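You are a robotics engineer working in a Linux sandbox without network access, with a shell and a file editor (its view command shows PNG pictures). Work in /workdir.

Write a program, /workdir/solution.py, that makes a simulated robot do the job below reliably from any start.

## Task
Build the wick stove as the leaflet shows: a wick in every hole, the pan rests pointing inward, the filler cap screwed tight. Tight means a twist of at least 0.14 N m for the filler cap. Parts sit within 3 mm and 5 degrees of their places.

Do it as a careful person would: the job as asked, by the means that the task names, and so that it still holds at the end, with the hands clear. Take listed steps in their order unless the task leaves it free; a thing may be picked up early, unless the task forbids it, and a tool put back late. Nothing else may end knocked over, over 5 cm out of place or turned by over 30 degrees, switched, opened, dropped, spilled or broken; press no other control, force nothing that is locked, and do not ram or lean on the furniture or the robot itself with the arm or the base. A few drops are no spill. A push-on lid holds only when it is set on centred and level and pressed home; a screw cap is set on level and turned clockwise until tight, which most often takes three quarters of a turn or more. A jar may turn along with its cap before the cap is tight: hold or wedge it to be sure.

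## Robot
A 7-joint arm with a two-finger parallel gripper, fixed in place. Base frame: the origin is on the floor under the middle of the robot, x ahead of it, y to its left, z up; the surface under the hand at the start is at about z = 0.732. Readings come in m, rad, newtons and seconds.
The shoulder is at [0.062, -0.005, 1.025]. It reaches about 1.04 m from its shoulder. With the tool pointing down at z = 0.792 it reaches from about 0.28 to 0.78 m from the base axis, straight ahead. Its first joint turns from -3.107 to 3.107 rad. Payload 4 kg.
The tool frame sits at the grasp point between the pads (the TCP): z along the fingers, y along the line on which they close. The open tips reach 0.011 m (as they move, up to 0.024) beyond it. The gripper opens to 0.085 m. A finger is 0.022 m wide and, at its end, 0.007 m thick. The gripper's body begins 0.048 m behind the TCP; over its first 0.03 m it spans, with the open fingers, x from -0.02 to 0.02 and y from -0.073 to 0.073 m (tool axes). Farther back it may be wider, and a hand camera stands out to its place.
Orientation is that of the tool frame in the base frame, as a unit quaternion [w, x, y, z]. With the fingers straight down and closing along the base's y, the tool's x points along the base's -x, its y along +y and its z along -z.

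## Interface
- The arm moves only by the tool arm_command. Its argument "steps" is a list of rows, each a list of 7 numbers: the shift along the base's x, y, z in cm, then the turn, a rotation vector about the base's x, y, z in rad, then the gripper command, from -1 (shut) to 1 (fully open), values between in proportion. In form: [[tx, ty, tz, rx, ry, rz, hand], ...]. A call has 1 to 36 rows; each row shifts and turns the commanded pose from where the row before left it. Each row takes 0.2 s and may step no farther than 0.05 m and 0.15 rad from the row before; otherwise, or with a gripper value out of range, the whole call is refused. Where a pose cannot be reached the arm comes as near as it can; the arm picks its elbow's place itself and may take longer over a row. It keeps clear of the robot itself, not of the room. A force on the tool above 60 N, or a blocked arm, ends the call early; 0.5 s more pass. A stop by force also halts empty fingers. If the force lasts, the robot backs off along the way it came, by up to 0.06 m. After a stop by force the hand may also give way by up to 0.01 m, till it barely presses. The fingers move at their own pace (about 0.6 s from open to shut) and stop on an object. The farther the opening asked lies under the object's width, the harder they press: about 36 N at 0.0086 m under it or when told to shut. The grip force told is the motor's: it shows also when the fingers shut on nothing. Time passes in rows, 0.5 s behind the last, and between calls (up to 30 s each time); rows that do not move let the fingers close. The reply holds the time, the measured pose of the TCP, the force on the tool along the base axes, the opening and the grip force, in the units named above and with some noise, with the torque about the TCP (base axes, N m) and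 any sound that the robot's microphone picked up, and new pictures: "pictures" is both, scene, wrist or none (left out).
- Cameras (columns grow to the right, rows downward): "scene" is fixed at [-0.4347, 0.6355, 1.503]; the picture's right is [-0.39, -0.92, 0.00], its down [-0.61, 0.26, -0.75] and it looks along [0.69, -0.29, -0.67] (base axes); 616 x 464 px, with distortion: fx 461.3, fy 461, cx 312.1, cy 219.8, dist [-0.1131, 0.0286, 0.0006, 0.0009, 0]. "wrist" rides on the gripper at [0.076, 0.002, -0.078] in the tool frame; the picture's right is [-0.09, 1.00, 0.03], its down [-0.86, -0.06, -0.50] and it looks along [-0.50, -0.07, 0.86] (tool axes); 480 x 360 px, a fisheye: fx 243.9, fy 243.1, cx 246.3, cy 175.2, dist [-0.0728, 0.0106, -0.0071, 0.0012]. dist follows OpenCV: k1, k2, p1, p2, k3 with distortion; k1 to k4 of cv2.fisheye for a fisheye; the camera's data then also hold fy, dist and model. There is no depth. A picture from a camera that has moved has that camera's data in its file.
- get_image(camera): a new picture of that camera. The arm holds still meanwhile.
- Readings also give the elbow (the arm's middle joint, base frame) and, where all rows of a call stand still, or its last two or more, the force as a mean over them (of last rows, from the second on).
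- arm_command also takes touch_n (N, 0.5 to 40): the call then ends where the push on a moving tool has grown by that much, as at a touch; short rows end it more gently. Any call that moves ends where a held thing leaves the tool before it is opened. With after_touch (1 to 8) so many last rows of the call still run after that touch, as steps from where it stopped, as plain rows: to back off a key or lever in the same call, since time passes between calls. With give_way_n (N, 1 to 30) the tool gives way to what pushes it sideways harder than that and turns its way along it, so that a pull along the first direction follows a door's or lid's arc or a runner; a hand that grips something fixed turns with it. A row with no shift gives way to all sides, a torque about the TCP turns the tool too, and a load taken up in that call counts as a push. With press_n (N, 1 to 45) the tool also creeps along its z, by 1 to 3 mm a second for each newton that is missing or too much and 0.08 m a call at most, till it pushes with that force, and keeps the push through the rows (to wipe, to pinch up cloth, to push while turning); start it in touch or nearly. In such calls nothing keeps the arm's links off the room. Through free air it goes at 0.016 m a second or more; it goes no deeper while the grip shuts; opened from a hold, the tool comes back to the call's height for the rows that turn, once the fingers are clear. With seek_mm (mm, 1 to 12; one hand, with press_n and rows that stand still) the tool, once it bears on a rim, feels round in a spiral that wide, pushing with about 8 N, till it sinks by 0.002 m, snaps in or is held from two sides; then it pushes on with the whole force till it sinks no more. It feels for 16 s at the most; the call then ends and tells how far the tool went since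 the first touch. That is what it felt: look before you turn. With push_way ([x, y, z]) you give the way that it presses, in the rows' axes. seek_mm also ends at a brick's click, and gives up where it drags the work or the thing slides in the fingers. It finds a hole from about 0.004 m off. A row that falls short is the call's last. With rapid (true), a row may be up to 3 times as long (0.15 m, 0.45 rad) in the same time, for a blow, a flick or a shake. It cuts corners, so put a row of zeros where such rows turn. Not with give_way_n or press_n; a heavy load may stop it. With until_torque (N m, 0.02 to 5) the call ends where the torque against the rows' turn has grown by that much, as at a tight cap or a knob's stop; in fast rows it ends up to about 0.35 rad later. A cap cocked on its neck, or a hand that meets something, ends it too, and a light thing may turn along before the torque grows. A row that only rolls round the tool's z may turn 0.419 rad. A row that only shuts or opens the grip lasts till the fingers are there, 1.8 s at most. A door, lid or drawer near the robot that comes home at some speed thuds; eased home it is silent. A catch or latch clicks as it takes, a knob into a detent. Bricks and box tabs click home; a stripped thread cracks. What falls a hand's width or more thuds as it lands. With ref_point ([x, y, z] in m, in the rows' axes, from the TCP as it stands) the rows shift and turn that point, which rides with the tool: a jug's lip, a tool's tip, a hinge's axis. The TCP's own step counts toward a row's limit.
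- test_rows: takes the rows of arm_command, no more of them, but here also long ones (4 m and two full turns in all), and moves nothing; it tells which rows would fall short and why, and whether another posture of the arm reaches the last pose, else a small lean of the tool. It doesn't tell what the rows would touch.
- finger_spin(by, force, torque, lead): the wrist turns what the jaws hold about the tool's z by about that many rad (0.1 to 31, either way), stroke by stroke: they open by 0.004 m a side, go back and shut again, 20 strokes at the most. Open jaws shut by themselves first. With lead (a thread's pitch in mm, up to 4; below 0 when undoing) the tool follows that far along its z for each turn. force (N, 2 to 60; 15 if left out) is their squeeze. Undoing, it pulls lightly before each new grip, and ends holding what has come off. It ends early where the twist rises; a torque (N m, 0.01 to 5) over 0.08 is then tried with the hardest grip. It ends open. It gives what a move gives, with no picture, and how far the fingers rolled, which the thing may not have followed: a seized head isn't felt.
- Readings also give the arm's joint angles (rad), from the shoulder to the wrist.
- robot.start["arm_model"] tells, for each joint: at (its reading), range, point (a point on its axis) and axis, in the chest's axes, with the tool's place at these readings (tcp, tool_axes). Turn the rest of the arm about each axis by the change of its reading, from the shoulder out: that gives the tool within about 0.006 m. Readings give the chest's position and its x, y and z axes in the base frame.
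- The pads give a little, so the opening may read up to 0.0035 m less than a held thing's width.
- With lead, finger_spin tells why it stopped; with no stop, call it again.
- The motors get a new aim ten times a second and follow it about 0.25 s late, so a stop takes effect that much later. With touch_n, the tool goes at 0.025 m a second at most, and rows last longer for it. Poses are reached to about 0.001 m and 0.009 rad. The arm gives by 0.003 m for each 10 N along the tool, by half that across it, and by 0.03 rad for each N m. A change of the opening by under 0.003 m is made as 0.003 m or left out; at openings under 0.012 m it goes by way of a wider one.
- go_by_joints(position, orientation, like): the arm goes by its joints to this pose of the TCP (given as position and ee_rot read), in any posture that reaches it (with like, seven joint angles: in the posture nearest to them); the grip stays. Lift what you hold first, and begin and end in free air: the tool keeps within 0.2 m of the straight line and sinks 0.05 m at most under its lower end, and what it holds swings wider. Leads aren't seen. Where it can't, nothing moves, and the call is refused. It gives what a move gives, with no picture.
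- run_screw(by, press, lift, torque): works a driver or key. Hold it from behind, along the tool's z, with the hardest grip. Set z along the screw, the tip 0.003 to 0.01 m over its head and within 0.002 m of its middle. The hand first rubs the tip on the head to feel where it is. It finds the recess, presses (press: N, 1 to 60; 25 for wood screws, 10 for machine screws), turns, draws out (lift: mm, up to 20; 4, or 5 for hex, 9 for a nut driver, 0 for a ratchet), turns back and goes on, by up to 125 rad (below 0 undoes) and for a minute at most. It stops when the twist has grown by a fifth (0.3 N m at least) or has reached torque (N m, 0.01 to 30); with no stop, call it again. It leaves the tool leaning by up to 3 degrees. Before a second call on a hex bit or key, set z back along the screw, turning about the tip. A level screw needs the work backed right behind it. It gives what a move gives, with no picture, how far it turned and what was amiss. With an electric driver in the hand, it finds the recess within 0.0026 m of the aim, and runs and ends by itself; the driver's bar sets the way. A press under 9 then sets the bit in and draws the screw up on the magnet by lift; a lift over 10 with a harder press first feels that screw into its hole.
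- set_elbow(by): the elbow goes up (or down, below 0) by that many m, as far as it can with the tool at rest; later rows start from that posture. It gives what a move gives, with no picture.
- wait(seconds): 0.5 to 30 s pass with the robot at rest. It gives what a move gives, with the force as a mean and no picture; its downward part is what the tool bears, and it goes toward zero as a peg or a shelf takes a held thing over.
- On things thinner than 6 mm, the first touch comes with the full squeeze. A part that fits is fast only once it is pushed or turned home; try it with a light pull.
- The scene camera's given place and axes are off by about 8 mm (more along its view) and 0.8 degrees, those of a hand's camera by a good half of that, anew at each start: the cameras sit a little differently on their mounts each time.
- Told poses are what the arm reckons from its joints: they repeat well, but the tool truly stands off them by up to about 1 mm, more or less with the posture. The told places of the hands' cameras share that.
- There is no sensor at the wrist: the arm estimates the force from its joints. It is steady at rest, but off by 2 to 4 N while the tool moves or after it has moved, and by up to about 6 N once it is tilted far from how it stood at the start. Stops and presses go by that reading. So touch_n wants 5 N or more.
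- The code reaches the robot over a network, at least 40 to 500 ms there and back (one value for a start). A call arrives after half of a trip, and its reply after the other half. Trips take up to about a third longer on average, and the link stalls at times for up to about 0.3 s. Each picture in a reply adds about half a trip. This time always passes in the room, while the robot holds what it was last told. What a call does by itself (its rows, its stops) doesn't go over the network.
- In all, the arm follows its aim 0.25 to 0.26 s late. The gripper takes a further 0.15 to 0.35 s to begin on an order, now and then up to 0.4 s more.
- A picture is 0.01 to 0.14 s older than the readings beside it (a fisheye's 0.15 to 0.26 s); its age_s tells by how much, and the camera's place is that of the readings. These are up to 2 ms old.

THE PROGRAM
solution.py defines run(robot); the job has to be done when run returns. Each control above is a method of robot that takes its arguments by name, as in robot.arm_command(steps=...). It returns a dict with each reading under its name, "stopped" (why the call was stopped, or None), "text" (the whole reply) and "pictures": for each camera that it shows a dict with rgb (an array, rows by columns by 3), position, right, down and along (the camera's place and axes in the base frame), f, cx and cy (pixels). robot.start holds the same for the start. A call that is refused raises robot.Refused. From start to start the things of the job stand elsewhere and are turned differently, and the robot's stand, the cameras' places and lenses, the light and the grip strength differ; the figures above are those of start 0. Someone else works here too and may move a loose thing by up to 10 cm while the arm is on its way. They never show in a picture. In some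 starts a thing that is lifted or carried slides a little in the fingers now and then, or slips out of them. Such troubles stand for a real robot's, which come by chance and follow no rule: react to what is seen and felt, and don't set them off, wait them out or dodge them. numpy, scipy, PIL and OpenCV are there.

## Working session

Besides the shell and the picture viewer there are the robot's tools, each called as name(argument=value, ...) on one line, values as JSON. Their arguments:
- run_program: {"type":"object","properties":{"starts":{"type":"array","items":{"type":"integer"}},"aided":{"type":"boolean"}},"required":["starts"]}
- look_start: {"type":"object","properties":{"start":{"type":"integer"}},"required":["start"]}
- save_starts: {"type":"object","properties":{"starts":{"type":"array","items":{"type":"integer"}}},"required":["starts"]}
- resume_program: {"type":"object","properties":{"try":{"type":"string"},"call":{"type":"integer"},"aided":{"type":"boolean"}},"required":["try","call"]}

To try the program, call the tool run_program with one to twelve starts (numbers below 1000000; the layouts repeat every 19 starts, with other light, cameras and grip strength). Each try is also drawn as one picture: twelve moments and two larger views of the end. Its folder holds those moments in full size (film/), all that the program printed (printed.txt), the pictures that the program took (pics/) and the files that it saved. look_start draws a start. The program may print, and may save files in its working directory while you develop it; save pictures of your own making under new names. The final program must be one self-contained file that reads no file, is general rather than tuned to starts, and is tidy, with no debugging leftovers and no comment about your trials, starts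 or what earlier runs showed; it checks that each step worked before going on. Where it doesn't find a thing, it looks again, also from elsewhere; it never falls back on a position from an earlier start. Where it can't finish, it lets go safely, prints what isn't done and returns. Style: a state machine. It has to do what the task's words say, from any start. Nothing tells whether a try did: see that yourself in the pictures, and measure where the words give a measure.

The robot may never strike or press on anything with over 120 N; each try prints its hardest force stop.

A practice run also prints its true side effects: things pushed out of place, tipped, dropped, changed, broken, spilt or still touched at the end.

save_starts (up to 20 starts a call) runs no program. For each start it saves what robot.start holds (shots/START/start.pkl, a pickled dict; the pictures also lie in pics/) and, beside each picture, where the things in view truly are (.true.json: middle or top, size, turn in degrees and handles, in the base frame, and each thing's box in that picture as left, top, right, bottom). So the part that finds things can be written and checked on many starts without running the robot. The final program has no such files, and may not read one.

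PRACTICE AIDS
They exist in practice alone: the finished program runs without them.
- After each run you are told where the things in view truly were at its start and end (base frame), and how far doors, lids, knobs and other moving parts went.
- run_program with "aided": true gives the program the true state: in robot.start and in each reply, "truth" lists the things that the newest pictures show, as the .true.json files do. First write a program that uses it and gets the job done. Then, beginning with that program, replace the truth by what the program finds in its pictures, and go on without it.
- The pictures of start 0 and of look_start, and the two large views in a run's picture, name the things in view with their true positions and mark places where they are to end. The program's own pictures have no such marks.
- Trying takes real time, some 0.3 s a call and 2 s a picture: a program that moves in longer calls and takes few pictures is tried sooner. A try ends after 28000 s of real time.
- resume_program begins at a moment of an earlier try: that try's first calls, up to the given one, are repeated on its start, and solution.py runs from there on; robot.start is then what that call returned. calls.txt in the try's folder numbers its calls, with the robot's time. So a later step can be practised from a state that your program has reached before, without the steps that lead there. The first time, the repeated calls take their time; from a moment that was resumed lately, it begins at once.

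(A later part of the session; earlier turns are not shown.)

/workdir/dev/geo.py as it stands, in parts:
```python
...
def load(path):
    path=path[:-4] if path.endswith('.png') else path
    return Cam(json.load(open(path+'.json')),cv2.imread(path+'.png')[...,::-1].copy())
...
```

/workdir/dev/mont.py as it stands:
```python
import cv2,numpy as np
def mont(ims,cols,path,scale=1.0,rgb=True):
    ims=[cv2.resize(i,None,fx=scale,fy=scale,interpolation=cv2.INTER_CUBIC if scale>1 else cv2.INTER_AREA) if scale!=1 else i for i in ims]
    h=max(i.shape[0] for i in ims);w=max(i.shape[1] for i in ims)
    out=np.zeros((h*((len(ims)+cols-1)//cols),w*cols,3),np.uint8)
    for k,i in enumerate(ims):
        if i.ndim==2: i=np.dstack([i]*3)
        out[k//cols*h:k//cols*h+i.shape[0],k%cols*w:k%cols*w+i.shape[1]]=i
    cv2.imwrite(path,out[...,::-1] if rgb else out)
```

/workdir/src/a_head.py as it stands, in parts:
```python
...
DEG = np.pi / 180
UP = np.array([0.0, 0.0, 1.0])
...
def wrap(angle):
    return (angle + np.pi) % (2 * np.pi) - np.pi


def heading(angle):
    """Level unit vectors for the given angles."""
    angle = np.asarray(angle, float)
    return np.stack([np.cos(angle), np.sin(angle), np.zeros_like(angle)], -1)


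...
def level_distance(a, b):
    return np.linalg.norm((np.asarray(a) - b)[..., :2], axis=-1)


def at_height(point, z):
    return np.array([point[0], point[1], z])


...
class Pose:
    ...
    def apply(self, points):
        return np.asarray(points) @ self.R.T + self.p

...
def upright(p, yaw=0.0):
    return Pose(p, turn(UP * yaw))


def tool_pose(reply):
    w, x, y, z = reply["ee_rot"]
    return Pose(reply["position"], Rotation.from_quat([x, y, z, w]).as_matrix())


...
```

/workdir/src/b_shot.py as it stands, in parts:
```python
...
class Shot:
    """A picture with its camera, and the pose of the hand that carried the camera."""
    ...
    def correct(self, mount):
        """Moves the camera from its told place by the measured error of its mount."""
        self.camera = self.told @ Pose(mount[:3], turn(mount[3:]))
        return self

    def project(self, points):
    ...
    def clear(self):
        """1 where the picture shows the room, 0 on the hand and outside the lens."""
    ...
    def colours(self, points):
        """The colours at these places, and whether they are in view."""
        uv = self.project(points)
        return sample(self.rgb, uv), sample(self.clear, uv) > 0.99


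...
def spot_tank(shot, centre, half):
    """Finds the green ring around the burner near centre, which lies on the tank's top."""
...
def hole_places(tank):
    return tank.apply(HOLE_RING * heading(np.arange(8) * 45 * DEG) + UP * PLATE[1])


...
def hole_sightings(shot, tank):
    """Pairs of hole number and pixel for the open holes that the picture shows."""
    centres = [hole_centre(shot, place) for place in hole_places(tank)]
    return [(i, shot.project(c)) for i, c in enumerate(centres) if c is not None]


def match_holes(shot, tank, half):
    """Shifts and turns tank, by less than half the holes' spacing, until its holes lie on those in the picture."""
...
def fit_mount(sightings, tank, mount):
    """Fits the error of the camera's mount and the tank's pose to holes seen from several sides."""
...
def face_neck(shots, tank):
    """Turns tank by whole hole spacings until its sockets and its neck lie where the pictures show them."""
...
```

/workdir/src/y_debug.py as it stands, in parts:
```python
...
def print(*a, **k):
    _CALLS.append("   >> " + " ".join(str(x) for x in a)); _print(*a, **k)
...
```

```bash
cd /workdir; cat > dev/util.py <<'EOF'
import sys,pickle,json,glob,time
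sys.path.insert(0,'/workdir');sys.path.insert(0,'/workdir/dev')
import numpy as np, cv2
np.set_printoptions(precision=4,suppress=True,linewidth=160,legacy='1.25')
from mont import mont
import importlib.util
def lib(parts):
    src=''.join(open(f).read() for p in parts for f in sorted(glob.glob(f'/workdir/src/{p}_*.py')))
    open('/tmp/lib_dev.py','w').write(src)
    g={'__name__':'lib'};exec(compile(src,'/tmp/lib_dev.py','exec'),g);return g
globals().update({k:v for k,v in lib('abcdef').items() if not k.startswith('__')})
def loadrun(d):
    start,log=pickle.load(open(d+'/log.pkl','rb'))
    shots=[]
    for r in log:
        s=Shot(r['pictures']['wrist'],tool_pose(r),r['finger_gap']);s.tag=r['tag'];s.r=r
        if 'mount' in r: s.correct(r['mount'])
        shots.append(s)
    return start,shots
def truth(n):
    T={}
    for f in ('scene','wrist'):
        for t in json.load(open(f'/workdir/shots/{n}/pics/000_{f}.true.json'))['things']:
            L=T.setdefault(t['name'],[])
            if not any(x['centre']==t['centre'] for x in L): L.append(t)
    return T
def img(s): return s.rgb.astype(np.uint8).copy()
EOF
cat > dev/t1.py <<'EOF'
from util import *
for d in sorted(glob.glob('runs/008*')):
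    start,shots=loadrun(d);n=int(d.split('start')[1]);T=truth(n)['stove tank'][0]
    cal=[s for s in shots if s.tag=='cal'];t0=time.time()
    p=spot_tank(cal[0],np.array(T['centre'])*[1,1,0]+[0.02,0.01,0.781],0.1)
    tank=match_holes(cal[0],upright(p-UP*0.05),0.02)
    sight=[];mount=np.zeros(6)
    for s in cal:
        t=match_holes(s.correct(mount),tank,0.015)
        seen=hole_sightings(s,t)
        if seen: sight.append((s,seen))
        if len(sight)>1: mount,tank,err=fit_mount(sight,tank,mount)
    tank=face_neck(cal,tank)
    print(n,[len(x[1]) for x in sight],mount,tank.p-[*T['centre'][:2],T['foot_top_z'][0]],round(wrap(tank.yaw-(T['yaw']-90)*DEG)/DEG,2),round(err,3),time.time()-t0)
    print('   ',[np.round((s.project(hole_places(tank)).mean(0)-s.project([hole_places(tank).mean(0)])[0]),1) for s,seen in sight][:0], [round(float(np.linalg.norm(np.mean([s.project(hole_places(tank))[np.argmin(np.linalg.norm(s.project(hole_places(tank))-uv,axis=1))]-uv for i,uv in seen],0))),2) for s,seen in sight])
    pickle.dump((mount,tank.p,tank.yaw),open(d+'/cal.pkl','wb'))
    if n==7: mont([(s.rgb*(0.4+0.6*s.clear[...,None])).astype(np.uint8) for s in shots],4,'pics/a.png')
EOF
python3 dev/t1.py; grep -h "reach\|stopped" runs/008*/trace.txt | cut -c1-300
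```

```text
15 [8, 8, 8, 8, 7, 7, 8, 8] [-0.0051 -0.0025  0.0115 -0.0064  0.0061 -0.0086] [0.0007 0.0004 0.0004] 0.46 0.161 0.5730578899383545
    [] [0.1, 0.33, 0.17, 0.03, 0.06, 0.23, 0.22, 0.15]
2 [8, 8, 8, 8, 8, 8, 8, 7] [-0.0007  0.0014  0.0103  0.0027  0.0022 -0.0045] [ 0.     -0.0008  0.0004] 0.08 0.145 0.5206282138824463
    [] [0.07, 0.03, 0.1, 0.19, 0.14, 0.36, 0.03, 0.3]
4 [8, 8, 8, 8, 7, 8, 8, 8] [-0.0051 -0.0005 -0.0034 -0.0015  0.0036  0.0168] [-0.0002 -0.0004  0.0001] -0.37 0.146 0.5185084342956543
    [] [0.08, 0.14, 0.08, 0.28, 0.16, 0.11, 0.29, 0.08]
7 [8, 8, 8, 8, 8, 8, 8, 8] [-0.0016 -0.0003  0.0086  0.0012  0.005   0.0062] [ 0.0005 -0.      0.0005] -0.64 0.186 0.5388236045837402
    [] [0.44, 0.21, 0.23, 0.18, 0.11, 0.24, 0.13, 0.18]
```

View /workdir/pics/a.png

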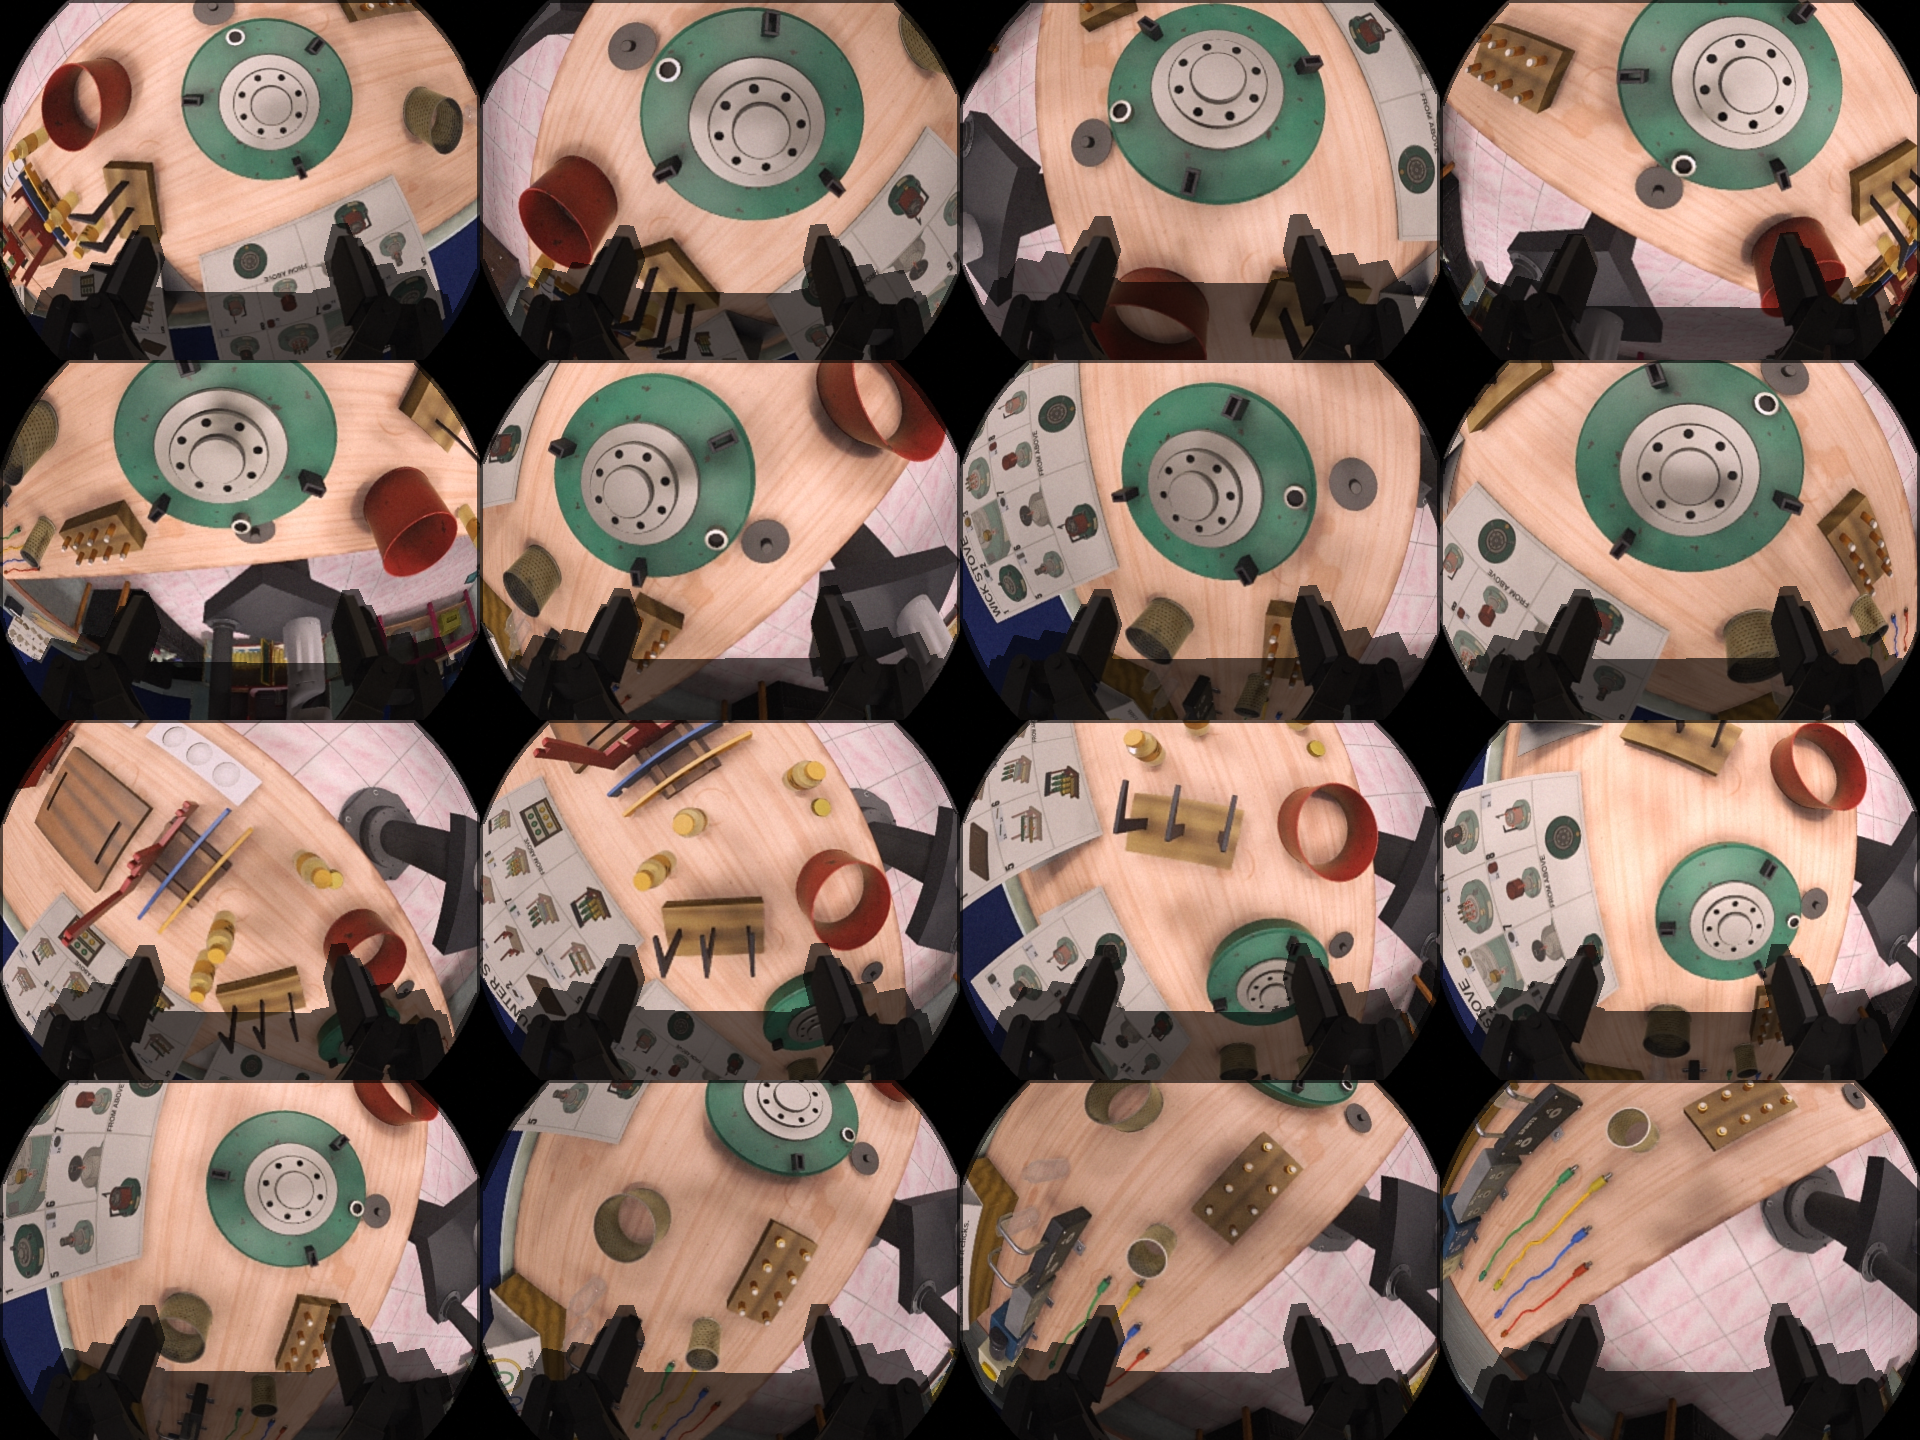

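run_program(starts=[0,1,3,5,9,11,12,16])

```text
start 0: the program ran to its end; ended at 54 s after 32 calls; force stops 0; side effects: none; picture: runs/009_start0/film.png
truly, at the start (base frame, m): stove tank middle [0.403, 0.424, 0.772], turned 34.0 degrees; stove wick middle [0.112, 0.547, 0.767], turned 123.0 degrees; stove wick middle [0.136, 0.515, 0.767], turned -160.0 degrees; stove wick middle [0.16, 0.483, 0.767], turned -74.0 degrees; stove wick middle [0.184, 0.451, 0.767], turned 55.0 degrees; stove wick middle [0.147, 0.574, 0.767], turned 4.0 degrees; stove wick middle [0.171, 0.541, 0.767], turned 49.0 degrees; stove wick middle [0.195, 0.509, 0.767], turned 85.0 degrees; stove wick middle [0.219, 0.477, 0.767], turned -166.0 degrees; wide flame sleeve middle [0.702, 0.289, 0.775], turned -83.0 degrees; narrow flame sleeve middle [-0.032, 0.568, 0.777], turned 83.0 degrees; wind shield middle [0.251, 0.662, 0.78], turned 131.0 degrees; flame spreader middle [0.318, 0.2, 0.745], turned -34.0 degrees; pan rest middle [0.527, 0.282, 0.809], turned -176.0 degrees; pan rest middle [0.53, 0.227, 0.809], turned -176.0 degrees; pan rest middle [0.534, 0.172, 0.809], turned -176.0 degrees
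truly, at the end (base frame, m): stove tank middle [0.403, 0.424, 0.772], turned 34.0 degrees; stove wick middle [0.112, 0.547, 0.767], turned 123.0 degrees; stove wick middle [0.136, 0.515, 0.767], turned -160.0 degrees; stove wick middle [0.16, 0.483, 0.767], turned -74.0 degrees; stove wick middle [0.184, 0.451, 0.767], turned 55.0 degrees; stove wick middle [0.147, 0.574, 0.767], turned 4.0 degrees; stove wick middle [0.171, 0.541, 0.767], turned 49.0 degrees; stove wick middle [0.195, 0.509, 0.767], turned 85.0 degrees; stove wick middle [0.219, 0.477, 0.767], turned -166.0 degrees; narrow flame sleeve middle [-0.032, 0.568, 0.777], turned 83.0 degrees; wind shield middle [0.251, 0.662, 0.78], turned 131.0 degrees; flame spreader middle [0.318, 0.2, 0.745], turned -34.0 degrees; pan rest middle [0.527, 0.282, 0.809], turned -176.0 degrees; pan rest middle [0.53, 0.227, 0.809], turned -176.0 degrees; pan rest middle [0.534, 0.172, 0.809], turned -176.0 degrees; filler cap middle [0.484, 0.071, 0.74], turned 155.0 degrees

start 1: the program ran to its end; ended at 45 s after 32 calls; force stops 0; side effects: none; picture: runs/009_start1/film.png
truly, at the start (base frame, m): stove tank middle [0.477, 0.443, 0.777], turned 36.0 degrees; stove wick middle [0.062, 0.591, 0.772], turned -31.0 degrees; stove wick middle [0.098, 0.572, 0.772], turned -29.0 degrees; stove wick middle [0.133, 0.554, 0.772], turned -128.0 degrees; stove wick middle [0.168, 0.535, 0.772], turned -44.0 degrees; stove wick middle [0.083, 0.63, 0.772], turned -53.0 degrees; stove wick middle [0.118, 0.611, 0.772], turned -60.0 degrees; stove wick middle [0.154, 0.593, 0.772], turned 60.0 degrees; stove wick middle [0.189, 0.574, 0.772], turned -7.0 degrees; wide flame sleeve middle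 [0.701, 0.371, 0.779], turned -163.0 degrees; narrow flame sleeve middle [0.185, 0.718, 0.782], turned -151.0 degrees; wind shield middle [0.365, 0.708, 0.784], turned 70.0 degrees; flame spreader middle [0.235, 0.386, 0.749], turned -122.0 degrees; pan rest middle [0.582, 0.267, 0.814], turned -178.0 degrees; pan rest middle [0.583, 0.212, 0.814], turned -178.0 degrees; pan rest middle [0.585, 0.157, 0.814], turned -178.0 degrees
truly, at the end (base frame, m): stove tank middle [0.477, 0.443, 0.777], turned 36.0 degrees; stove wick middle [0.062, 0.591, 0.772], turned -31.0 degrees; stove wick middle [0.098, 0.572, 0.772], turned -29.0 degrees; stove wick middle [0.133, 0.554, 0.772], turned -128.0 degrees; stove wick middle [0.168, 0.535, 0.772], turned -44.0 degrees; stove wick middle [0.083, 0.63, 0.772], turned -53.0 degrees; stove wick middle [0.118, 0.611, 0.772], turned -60.0 degrees; stove wick middle [0.154, 0.593, 0.772], turned 60.0 degrees; stove wick middle [0.189, 0.574, 0.772], turned -7.0 degrees; wide flame sleeve middle [0.701, 0.371, 0.779], turned -163.0 degrees; narrow flame sleeve middle [0.185, 0.718, 0.782], turned -151.0 degrees; wind shield middle [0.365, 0.708, 0.784], turned 70.0 degrees; flame spreader middle [0.235, 0.386, 0.749], turned -122.0 degrees; pan rest middle [0.582, 0.267, 0.814], turned -178.0 degrees; pan rest middle [0.583, 0.212, 0.814], turned -178.0 degrees; pan rest middle [0.585, 0.157, 0.814], turned -178.0 degrees

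start 3: the program ran to its end; ended at 48 s after 32 calls; force stops 0; side effects: none; picture: runs/009_start3/film.png
truly, at the start (base frame, m): stove tank middle [0.421, 0.529, 0.773], turned -62.0 degrees; stove wick middle [0.109, 0.576, 0.768], turned 78.0 degrees; stove wick middle [0.135, 0.546, 0.768], turned -3.0 degrees; stove wick middle [0.162, 0.516, 0.768], turned -109.0 degrees; stove wick middle [0.188, 0.486, 0.768], turned 76.0 degrees; stove wick middle [0.142, 0.605, 0.768], turned 118.0 degrees; stove wick middle [0.168, 0.575, 0.768], turned -88.0 degrees; stove wick middle [0.195, 0.545, 0.768], turned -51.0 degrees; stove wick middle [0.221, 0.515, 0.768], turned -149.0 degrees; wide flame sleeve middle [0.607, 0.388, 0.776], turned -89.0 degrees; narrow flame sleeve middle [0.344, 0.759, 0.778], turned -13.0 degrees; wind shield middle [0.109, 0.731, 0.781], turned -34.0 degrees; flame spreader middle [0.274, 0.668, 0.746], turned -167.0 degrees; pan rest middle [0.518, 0.298, 0.81], turned -148.0 degrees; pan rest middle [0.548, 0.251, 0.81], turned -148.0 degrees; pan rest middle [0.577, 0.204, 0.81], turned -148.0 degrees
truly, at the end (base frame, m): stove tank middle [0.421, 0.529, 0.773], turned -62.0 degrees; stove wick middle [0.109, 0.576, 0.768], turned 78.0 degrees; stove wick middle [0.135, 0.546, 0.768], turned -3.0 degrees; stove wick middle [0.162, 0.516, 0.768], turned -109.0 degrees; stove wick middle [0.188, 0.486, 0.768], turned 76.0 degrees; stove wick middle [0.142, 0.605, 0.768], turned 118.0 degrees; stove wick middle [0.168, 0.575, 0.768], turned -88.0 degrees; stove wick middle [0.195, 0.545, 0.768], turned -51.0 degrees; stove wick middle [0.221, 0.515, 0.768], turned -149.0 degrees; wide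 flame sleeve middle [0.607, 0.388, 0.776], turned -89.0 degrees; narrow flame sleeve middle [0.344, 0.759, 0.778], turned -13.0 degrees; wind shield middle [0.109, 0.731, 0.781], turned -34.0 degrees; flame spreader middle [0.274, 0.668, 0.746], turned -167.0 degrees; pan rest middle [0.518, 0.298, 0.81], turned -148.0 degrees; wick block middle [0.165, 0.545, 0.75], turned -49.0 degrees; red hose coupling middle [-0.147, 0.818, 0.74], turned 46.0 degrees

start 5: the program ran to its end; ended at 47 s after 32 calls; force stops 0; side effects: none; picture: runs/009_start5/film.png
truly, at the start (base frame, m): stove tank middle [0.35, 0.485, 0.769], turned -28.0 degrees; stove wick middle [0.018, 0.579, 0.764], turned -45.0 degrees; stove wick middle [0.051, 0.557, 0.764], turned -49.0 degrees; stove wick middle [0.084, 0.535, 0.764], turned -159.0 degrees; stove wick middle [0.118, 0.512, 0.764], turned 128.0 degrees; stove wick middle [0.042, 0.615, 0.764], turned -11.0 degrees; stove wick middle [0.075, 0.593, 0.764], turned -59.0 degrees; stove wick middle [0.109, 0.571, 0.764], turned 107.0 degrees; stove wick middle [0.142, 0.549, 0.764], turned 162.0 degrees; wide flame sleeve middle [0.211, 0.636, 0.771], turned 38.0 degrees; narrow flame sleeve middle [0.157, 0.815, 0.774], turned 153.0 degrees; wind shield middle [0.564, 0.391, 0.776], turned -123.0 degrees; flame spreader middle [0.273, 0.324, 0.741], turned 7.0 degrees; pan rest middle [0.427, 0.266, 0.806], turned -100.0 degrees; pan rest middle [0.481, 0.257, 0.806], turned -100.0 degrees; pan rest middle [0.536, 0.247, 0.806], turned -100.0 degrees
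truly, at the end (base frame, m): stove tank middle [0.35, 0.485, 0.769], turned -28.0 degrees; stove wick middle [0.018, 0.579, 0.764], turned -45.0 degrees; stove wick middle [0.051, 0.557, 0.764], turned -49.0 degrees; stove wick middle [0.084, 0.535, 0.764], turned -159.0 degrees; stove wick middle [0.118, 0.512, 0.764], turned 128.0 degrees; stove wick middle [0.042, 0.615, 0.764], turned -11.0 degrees; stove wick middle [0.075, 0.593, 0.764], turned -59.0 degrees; stove wick middle [0.109, 0.571, 0.764], turned 107.0 degrees; stove wick middle [0.142, 0.549, 0.764], turned 162.0 degrees; wide flame sleeve middle [0.211, 0.636, 0.771], turned 38.0 degrees; narrow flame sleeve middle [0.157, 0.815, 0.774], turned 153.0 degrees; wind shield middle [0.564, 0.391, 0.776], turned -123.0 degrees; flame spreader middle [0.273, 0.324, 0.741], turned 7.0 degrees; pan rest middle [0.427, 0.266, 0.806], turned -100.0 degrees; pan rest middle [0.481, 0.257, 0.806], turned -100.0 degrees; pan rest middle [0.536, 0.247, 0.806], turned -100.0 degrees

start 9: the program ran to its end; ended at 49 s after 32 calls; force stops 0; side effects: none; picture: runs/009_start9/film.png
truly, at the start (base frame, m): stove tank middle [0.435, 0.497, 0.776], turned -31.0 degrees; stove wick middle [0.095, 0.556, 0.771], turned 61.0 degrees; stove wick middle [0.13, 0.537, 0.771], turned -169.0 degrees; stove wick middle [0.165, 0.518, 0.771], turned -34.0 degrees; stove wick middle [0.2, 0.498, 0.771], turned 103.0 degrees; stove wick middle [0.117, 0.595, 0.771], turned -151.0 degrees; stove wick middle [0.152, 0.575, 0.771], turned -10.0 degrees; stove wick middle [0.187, 0.556, 0.771], turned -47.0 degrees; stove wick middle [0.222, 0.537, 0.771], turned -147.0 degrees; wide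 flame sleeve middle [0.297, 0.679, 0.778], turned 59.0 degrees; narrow flame sleeve middle [0.192, 0.815, 0.781], turned 0.0 degrees; wind shield middle [0.459, 0.188, 0.783], turned 71.0 degrees; flame spreader middle [0.213, 0.4, 0.748], turned 115.0 degrees; pan rest middle [0.559, 0.254, 0.813], turned -58.0 degrees; pan rest middle [0.606, 0.283, 0.813], turned -58.0 degrees; pan rest middle [0.653, 0.312, 0.813], turned -58.0 degrees
truly, at the end (base frame, m): stove tank middle [0.435, 0.497, 0.776], turned -31.0 degrees; stove wick middle [0.095, 0.556, 0.771], turned 61.0 degrees; stove wick middle [0.13, 0.537, 0.771], turned -169.0 degrees; stove wick middle [0.165, 0.518, 0.771], turned -34.0 degrees; stove wick middle [0.2, 0.498, 0.771], turned 103.0 degrees; stove wick middle [0.117, 0.595, 0.771], turned -151.0 degrees; stove wick middle [0.152, 0.575, 0.771], turned -10.0 degrees; stove wick middle [0.187, 0.556, 0.771], turned -47.0 degrees; stove wick middle [0.222, 0.537, 0.771], turned -147.0 degrees; wide flame sleeve middle [0.297, 0.679, 0.778], turned 59.0 degrees; narrow flame sleeve middle [0.192, 0.815, 0.781], turned 0.0 degrees; wind shield middle [0.459, 0.188, 0.783], turned 71.0 degrees; flame spreader middle [0.213, 0.4, 0.748], turned 115.0 degrees; pan rest middle [0.559, 0.254, 0.813], turned -58.0 degrees; pan rest middle [0.606, 0.283, 0.813], turned -58.0 degrees; pan rest middle [0.653, 0.312, 0.813], turned -58.0 degrees

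start 11: the program ran to its end; ended at 45 s after 32 calls; force stops 0; side effects: none; picture: runs/009_start11/film.png
truly, at the start (base frame, m): stove tank middle [0.442, 0.394, 0.773], turned 119.0 degrees; stove wick middle [0.078, 0.574, 0.768], turned 68.0 degrees; stove wick middle [0.113, 0.556, 0.768], turned 37.0 degrees; stove wick middle [0.149, 0.537, 0.768], turned -45.0 degrees; stove wick middle [0.184, 0.518, 0.768], turned -29.0 degrees; stove wick middle [0.099, 0.613, 0.768], turned -163.0 degrees; stove wick middle [0.134, 0.595, 0.768], turned -156.0 degrees; stove wick middle [0.169, 0.576, 0.768], turned -42.0 degrees; stove wick middle [0.205, 0.557, 0.768], turned 129.0 degrees; wide flame sleeve middle [0.625, 0.212, 0.775], turned -46.0 degrees; narrow flame sleeve middle [0.248, 0.682, 0.778], turned 121.0 degrees; wind shield middle [0.342, 0.594, 0.78], turned -75.0 degrees; flame spreader middle [0.218, 0.338, 0.745], turned -136.0 degrees; pan rest middle [0.416, 0.183, 0.81], turned -135.0 degrees; pan rest middle [0.455, 0.144, 0.81], turned -135.0 degrees; pan rest middle [0.494, 0.104, 0.81], turned -135.0 degrees
truly, at the end (base frame, m): stove tank middle [0.442, 0.394, 0.773], turned 119.0 degrees; stove wick middle [0.078, 0.574, 0.768], turned 68.0 degrees; stove wick middle [0.113, 0.556, 0.768], turned 37.0 degrees; stove wick middle [0.149, 0.537, 0.768], turned -45.0 degrees; stove wick middle [0.184, 0.518, 0.768], turned -29.0 degrees; stove wick middle [0.099, 0.613, 0.768], turned -163.0 degrees; stove wick middle [0.134, 0.595, 0.768], turned -156.0 degrees; stove wick middle [0.169, 0.576, 0.768], turned -42.0 degrees; stove wick middle [0.205, 0.557, 0.768], turned 129.0 degrees; wide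 flame sleeve middle [0.625, 0.212, 0.775], turned -46.0 degrees; narrow flame sleeve middle [0.248, 0.682, 0.778], turned 121.0 degrees; wind shield middle [0.342, 0.594, 0.78], turned -75.0 degrees; flame spreader middle [0.218, 0.338, 0.745], turned -136.0 degrees; pan rest middle [0.416, 0.183, 0.81], turned -135.0 degrees; pan rest middle [0.455, 0.144, 0.81], turned -135.0 degrees; pan rest middle [0.494, 0.104, 0.81], turned -135.0 degrees

start 12: the program ran to its end; ended at 42 s after 32 calls; force stops 0; side effects: none; picture: runs/009_start12/film.png
truly, at the start (base frame, m): stove tank middle [0.446, 0.323, 0.766], turned -46.0 degrees; stove wick middle [0.21, 0.512, 0.761], turned 152.0 degrees; stove wick middle [0.234, 0.48, 0.761], turned 170.0 degrees; stove wick middle [0.258, 0.448, 0.761], turned -146.0 degrees; stove wick middle [0.282, 0.416, 0.761], turned 25.0 degrees; stove wick middle [0.246, 0.539, 0.761], turned -131.0 degrees; stove wick middle [0.27, 0.507, 0.761], turned 59.0 degrees; stove wick middle [0.294, 0.475, 0.761], turned 160.0 degrees; stove wick middle [0.318, 0.443, 0.761], turned -139.0 degrees; wide flame sleeve middle [0.359, 0.571, 0.769], turned -64.0 degrees; narrow flame sleeve middle [0.13, 0.436, 0.771], turned -172.0 degrees; wind shield middle [0.638, 0.124, 0.774], turned -1.0 degrees; flame spreader middle [0.265, 0.317, 0.739], turned 140.0 degrees; pan rest middle [0.523, 0.016, 0.803], turned -124.0 degrees; pan rest middle [0.569, -0.015, 0.803], turned -124.0 degrees; pan rest middle [0.614, -0.046, 0.803], turned -124.0 degrees
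truly, at the end (base frame, m): stove tank middle [0.446, 0.323, 0.766], turned -46.0 degrees; stove wick middle [0.21, 0.512, 0.761], turned 152.0 degrees; stove wick middle [0.234, 0.48, 0.761], turned 170.0 degrees; stove wick middle [0.258, 0.448, 0.761], turned -146.0 degrees; stove wick middle [0.282, 0.416, 0.761], turned 25.0 degrees; stove wick middle [0.246, 0.539, 0.761], turned -131.0 degrees; stove wick middle [0.27, 0.507, 0.761], turned 59.0 degrees; stove wick middle [0.294, 0.475, 0.761], turned 160.0 degrees; stove wick middle [0.318, 0.443, 0.761], turned -139.0 degrees; wide flame sleeve middle [0.359, 0.571, 0.769], turned -64.0 degrees; narrow flame sleeve middle [0.13, 0.436, 0.771], turned -172.0 degrees; wind shield middle [0.638, 0.124, 0.774], turned -1.0 degrees; flame spreader middle [0.265, 0.317, 0.739], turned 140.0 degrees; pan rest middle [0.523, 0.016, 0.803], turned -124.0 degrees; pan rest middle [0.569, -0.015, 0.803], turned -124.0 degrees; pan rest middle [0.614, -0.046, 0.803], turned -124.0 degrees

start 16: the program ran to its end; ended at 48 s after 32 calls; force stops 0; side effects: none; picture: runs/009_start16/film.png
truly, at the start (base frame, m): stove tank middle [0.5, 0.35, 0.771], turned -37.0 degrees; stove wick middle [0.148, 0.507, 0.766], turned 149.0 degrees; stove wick middle [0.168, 0.473, 0.766], turned 138.0 degrees; stove wick middle [0.189, 0.438, 0.766], turned 112.0 degrees; stove wick middle [0.209, 0.404, 0.766], turned 163.0 degrees; stove wick middle [0.186, 0.53, 0.766], turned -178.0 degrees; stove wick middle [0.206, 0.495, 0.766], turned -66.0 degrees; stove wick middle [0.227, 0.461, 0.766], turned 19.0 degrees; stove wick middle [0.247, 0.427, 0.766], turned 21.0 degrees; wide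 flame sleeve middle [0.732, 0.186, 0.774], turned 16.0 degrees; narrow flame sleeve middle [0.267, 0.615, 0.776], turned -39.0 degrees; wind shield middle [0.38, 0.593, 0.779], turned -147.0 degrees; flame spreader middle [0.318, 0.315, 0.744], turned -53.0 degrees; pan rest middle [0.481, 0.116, 0.808], turned -94.0 degrees; pan rest middle [0.536, 0.112, 0.808], turned -94.0 degrees; pan rest middle [0.591, 0.108, 0.808], turned -94.0 degrees
truly, at the end (base frame, m): stove tank middle [0.5, 0.35, 0.771], turned -37.0 degrees; stove wick middle [0.148, 0.507, 0.766], turned 149.0 degrees; stove wick middle [0.168, 0.473, 0.766], turned 138.0 degrees; stove wick middle [0.189, 0.438, 0.766], turned 112.0 degrees; stove wick middle [0.209, 0.404, 0.766], turned 163.0 degrees; stove wick middle [0.186, 0.53, 0.766], turned -178.0 degrees; stove wick middle [0.206, 0.495, 0.766], turned -66.0 degrees; stove wick middle [0.227, 0.461, 0.766], turned 19.0 degrees; stove wick middle [0.247, 0.427, 0.766], turned 21.0 degrees; wide flame sleeve middle [0.732, 0.186, 0.774], turned 16.0 degrees; narrow flame sleeve middle [0.267, 0.615, 0.776], turned -39.0 degrees; wind shield middle [0.38, 0.593, 0.779], turned -147.0 degrees; flame spreader middle [0.318, 0.315, 0.744], turned -53.0 degrees; pan rest middle [0.481, 0.116, 0.808], turned -94.0 degrees; pan rest middle [0.536, 0.112, 0.808], turned -94.0 degrees; pan rest middle [0.591, 0.108, 0.808], turned -94.0 degrees
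```

```bash
cd /workdir; cat > dev/t2.py <<'EOF'
from util import *
ims=[]
for d in sorted(glob.glob('runs/00[89]*')):
    start,shots=loadrun(d);n=int(d.split('start')[1]);TT=truth(n);T=TT['stove tank'][0]
    cal=[s for s in shots if s.tag=='cal']
    p=spot_tank(cal[0],np.array(T['centre'])*[1,1,0]+[0.02,0.01,0.781],0.1)
    tank=match_holes(cal[0],upright(p-UP*0.05),0.02)
    sight=[];mount=np.zeros(6)
    for s in cal:
        t=match_holes(s.correct(mount),tank,0.015)
        seen=hole_sightings(s,t)
        if seen: sight.append((s,seen))
        if len(sight)>1: mount,tank,err=fit_mount(sight,tank,mount)
    tank=face_neck(cal,tank)
    pickle.dump((mount,tank.p,tank.yaw),open(d+'/cal.pkl','wb'))
    for s in shots: s.correct(mount)
    white=np.median(np.concatenate([s.colours(tank.apply(0.055*heading(np.arange(36)*10*DEG)+UP*0.062))[0] for s in cal]),0)
    white/=white.mean()
    def col(P):
        c=[];
        for s in shots[8:]:
            rgb,seen=s.colours(np.atleast_2d(P))
            if seen.all() and level_distance(s.camera.p,np.atleast_2d(P)[0])<0.25: c.append(rgb.mean(0)/white)
        return np.median(c,0).round().astype(int)
    z=tank.p[2]
    w=np.array(TT['stove wick'][0]['centre']);wm=np.mean([x['centre'] for x in TT['stove wick']],0)
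    print(n,(tank.p-[*T['centre'][:2],T['foot_top_z'][0]])*1000//0.1/10,round(wrap(tank.yaw-(T['yaw']-90)*DEG)/DEG,1),round(err,2),white.round(2),'lvl',int(np.median(shots[11].grey[shots[11].clear>0])),'spr',col(at_height(TT['flame spreader'][0]['centre'],z+0.011)+[0.02,0,0]),'tip',col(at_height(w,z+0.064)),'collar',col(at_height(w,z+0.04)),'rack',col(at_height(wm,z+0.034)),'shield',col(at_height(TT['wind shield'][0]['centre'],z+0.05)+[0.066,0,0]),'wide',col(at_height(TT['wide flame sleeve'][0]['centre'],z+0.05)+[0.047,0,0]),'tab',col(tank.p+[-0.1,0.1,0]))
    ims.append(np.clip(shots[9].rgb/white,0,255).astype(np.uint8)[:270]);
mont(ims,4,'pics/a.png')
EOF
python3 dev/t2.py
```

```text
15 [0.6 0.3 0.3] 0.5 0.16 [1.05 1.04 0.91] lvl 166 spr [75 75 76] tip [179 175 174] collar [124 101  65] rack [124 100  72] shield [105  69  47] wide [95 88 75] tab [167 165 136]
2 [ 0.  -0.9  0.4] 0.1 0.15 [0.95 1.02 1.02] lvl 165 spr [86 85 85] tip [205 199 192] collar [139 116  78] rack [133 110  84] shield [84 48 41] wide [90 85 75] tab [172 162 130]
4 [-0.2 -0.5  0.1] -0.4 0.15 [1.   1.01 0.99] lvl 174 spr [85 83 81] tip [202 199 189] collar [169 144  97] rack [119 104  83] shield [105  69  55] wide [115 107  91] tab [198 173 155]
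7 [ 0.4 -0.1  0.4] -0.6 0.19 [1.09 0.98 0.93] lvl 193 spr [96 93 93] tip [188 177 174] collar [88 79 74] rack [108  87  62] shield [139  81  61] wide [93 85 70] tab [184 158 141]
0 [-0.2 -0.3  0.7] 0.3 0.14 [0.96 1.01 1.03] lvl 162 spr [77 76 77] tip [228 222 218] collar [145 141 126] rack [133 110  95] shield [120  78  73] wide [88 84 69] tab [132 121 105]
1 [ 0.4  0.1 -0.5] -0.3 0.09 [1.01 0.99 0.99] lvl 183 spr [88 87 87] tip [190 189 184] collar [165 157 123] rack [122 103  80] shield [100  50  46] wide [97 85 70] tab [199 188 165]
11 [-0.1  0.1  0. ] -0.3 0.14 [1.07 0.99 0.94] lvl 154 spr [70 69 68] tip [157 157 154] collar [129 120 102] rack [107  90  76] shield [101  71  58] wide [92 84 72] tab [152 134 119]
12 [-0.6 -0.4  0. ] -0.4 0.18 [1.01 1.   0.99] lvl 150 spr [64 64 65] tip [146 138 132] collar [106 104  65] rack [94 74 63] shield [98 69 59] wide [76 71 57] tab [141 122 106]
16 [-0.5  0.6  0. ] 0.2 0.13 [1.1  1.01 0.89] lvl 143 spr [76 75 77] tip [157 153 154] collar [125 106  77] rack [130  98  77] shield [103  67  48] wide [69 63 52] tab [145 146 115]
3 [-1.1 -0.2 -0.6] -0.5 0.16 [1.05 1.03 0.92] lvl 132 spr [61 60 62] tip [144 140 139] collar [91 78 53] rack [108  85  65] shield [86 60 56] wide [90 80 65] tab [150 133 117]
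5 [ 0.  -0.2 -0.5] -0.5 0.15 [0.98 1.   1.02] lvl 154 spr [98 98 95] tip [214 215 208] collar [90 88 86] rack [154 129  88] shield [104  63  55] wide [125 118  96] tab [153 152 131]
9 [ 1.   0.5 -1.5] 0.2 0.22 [1.04 0.99 0.98] lvl 136 spr [84 82 81] tip [167 159 148] collar [126 115  79] rack [105  85  62] shield [143  87  76] wide [88 82 62] tab [133 131  95]
```

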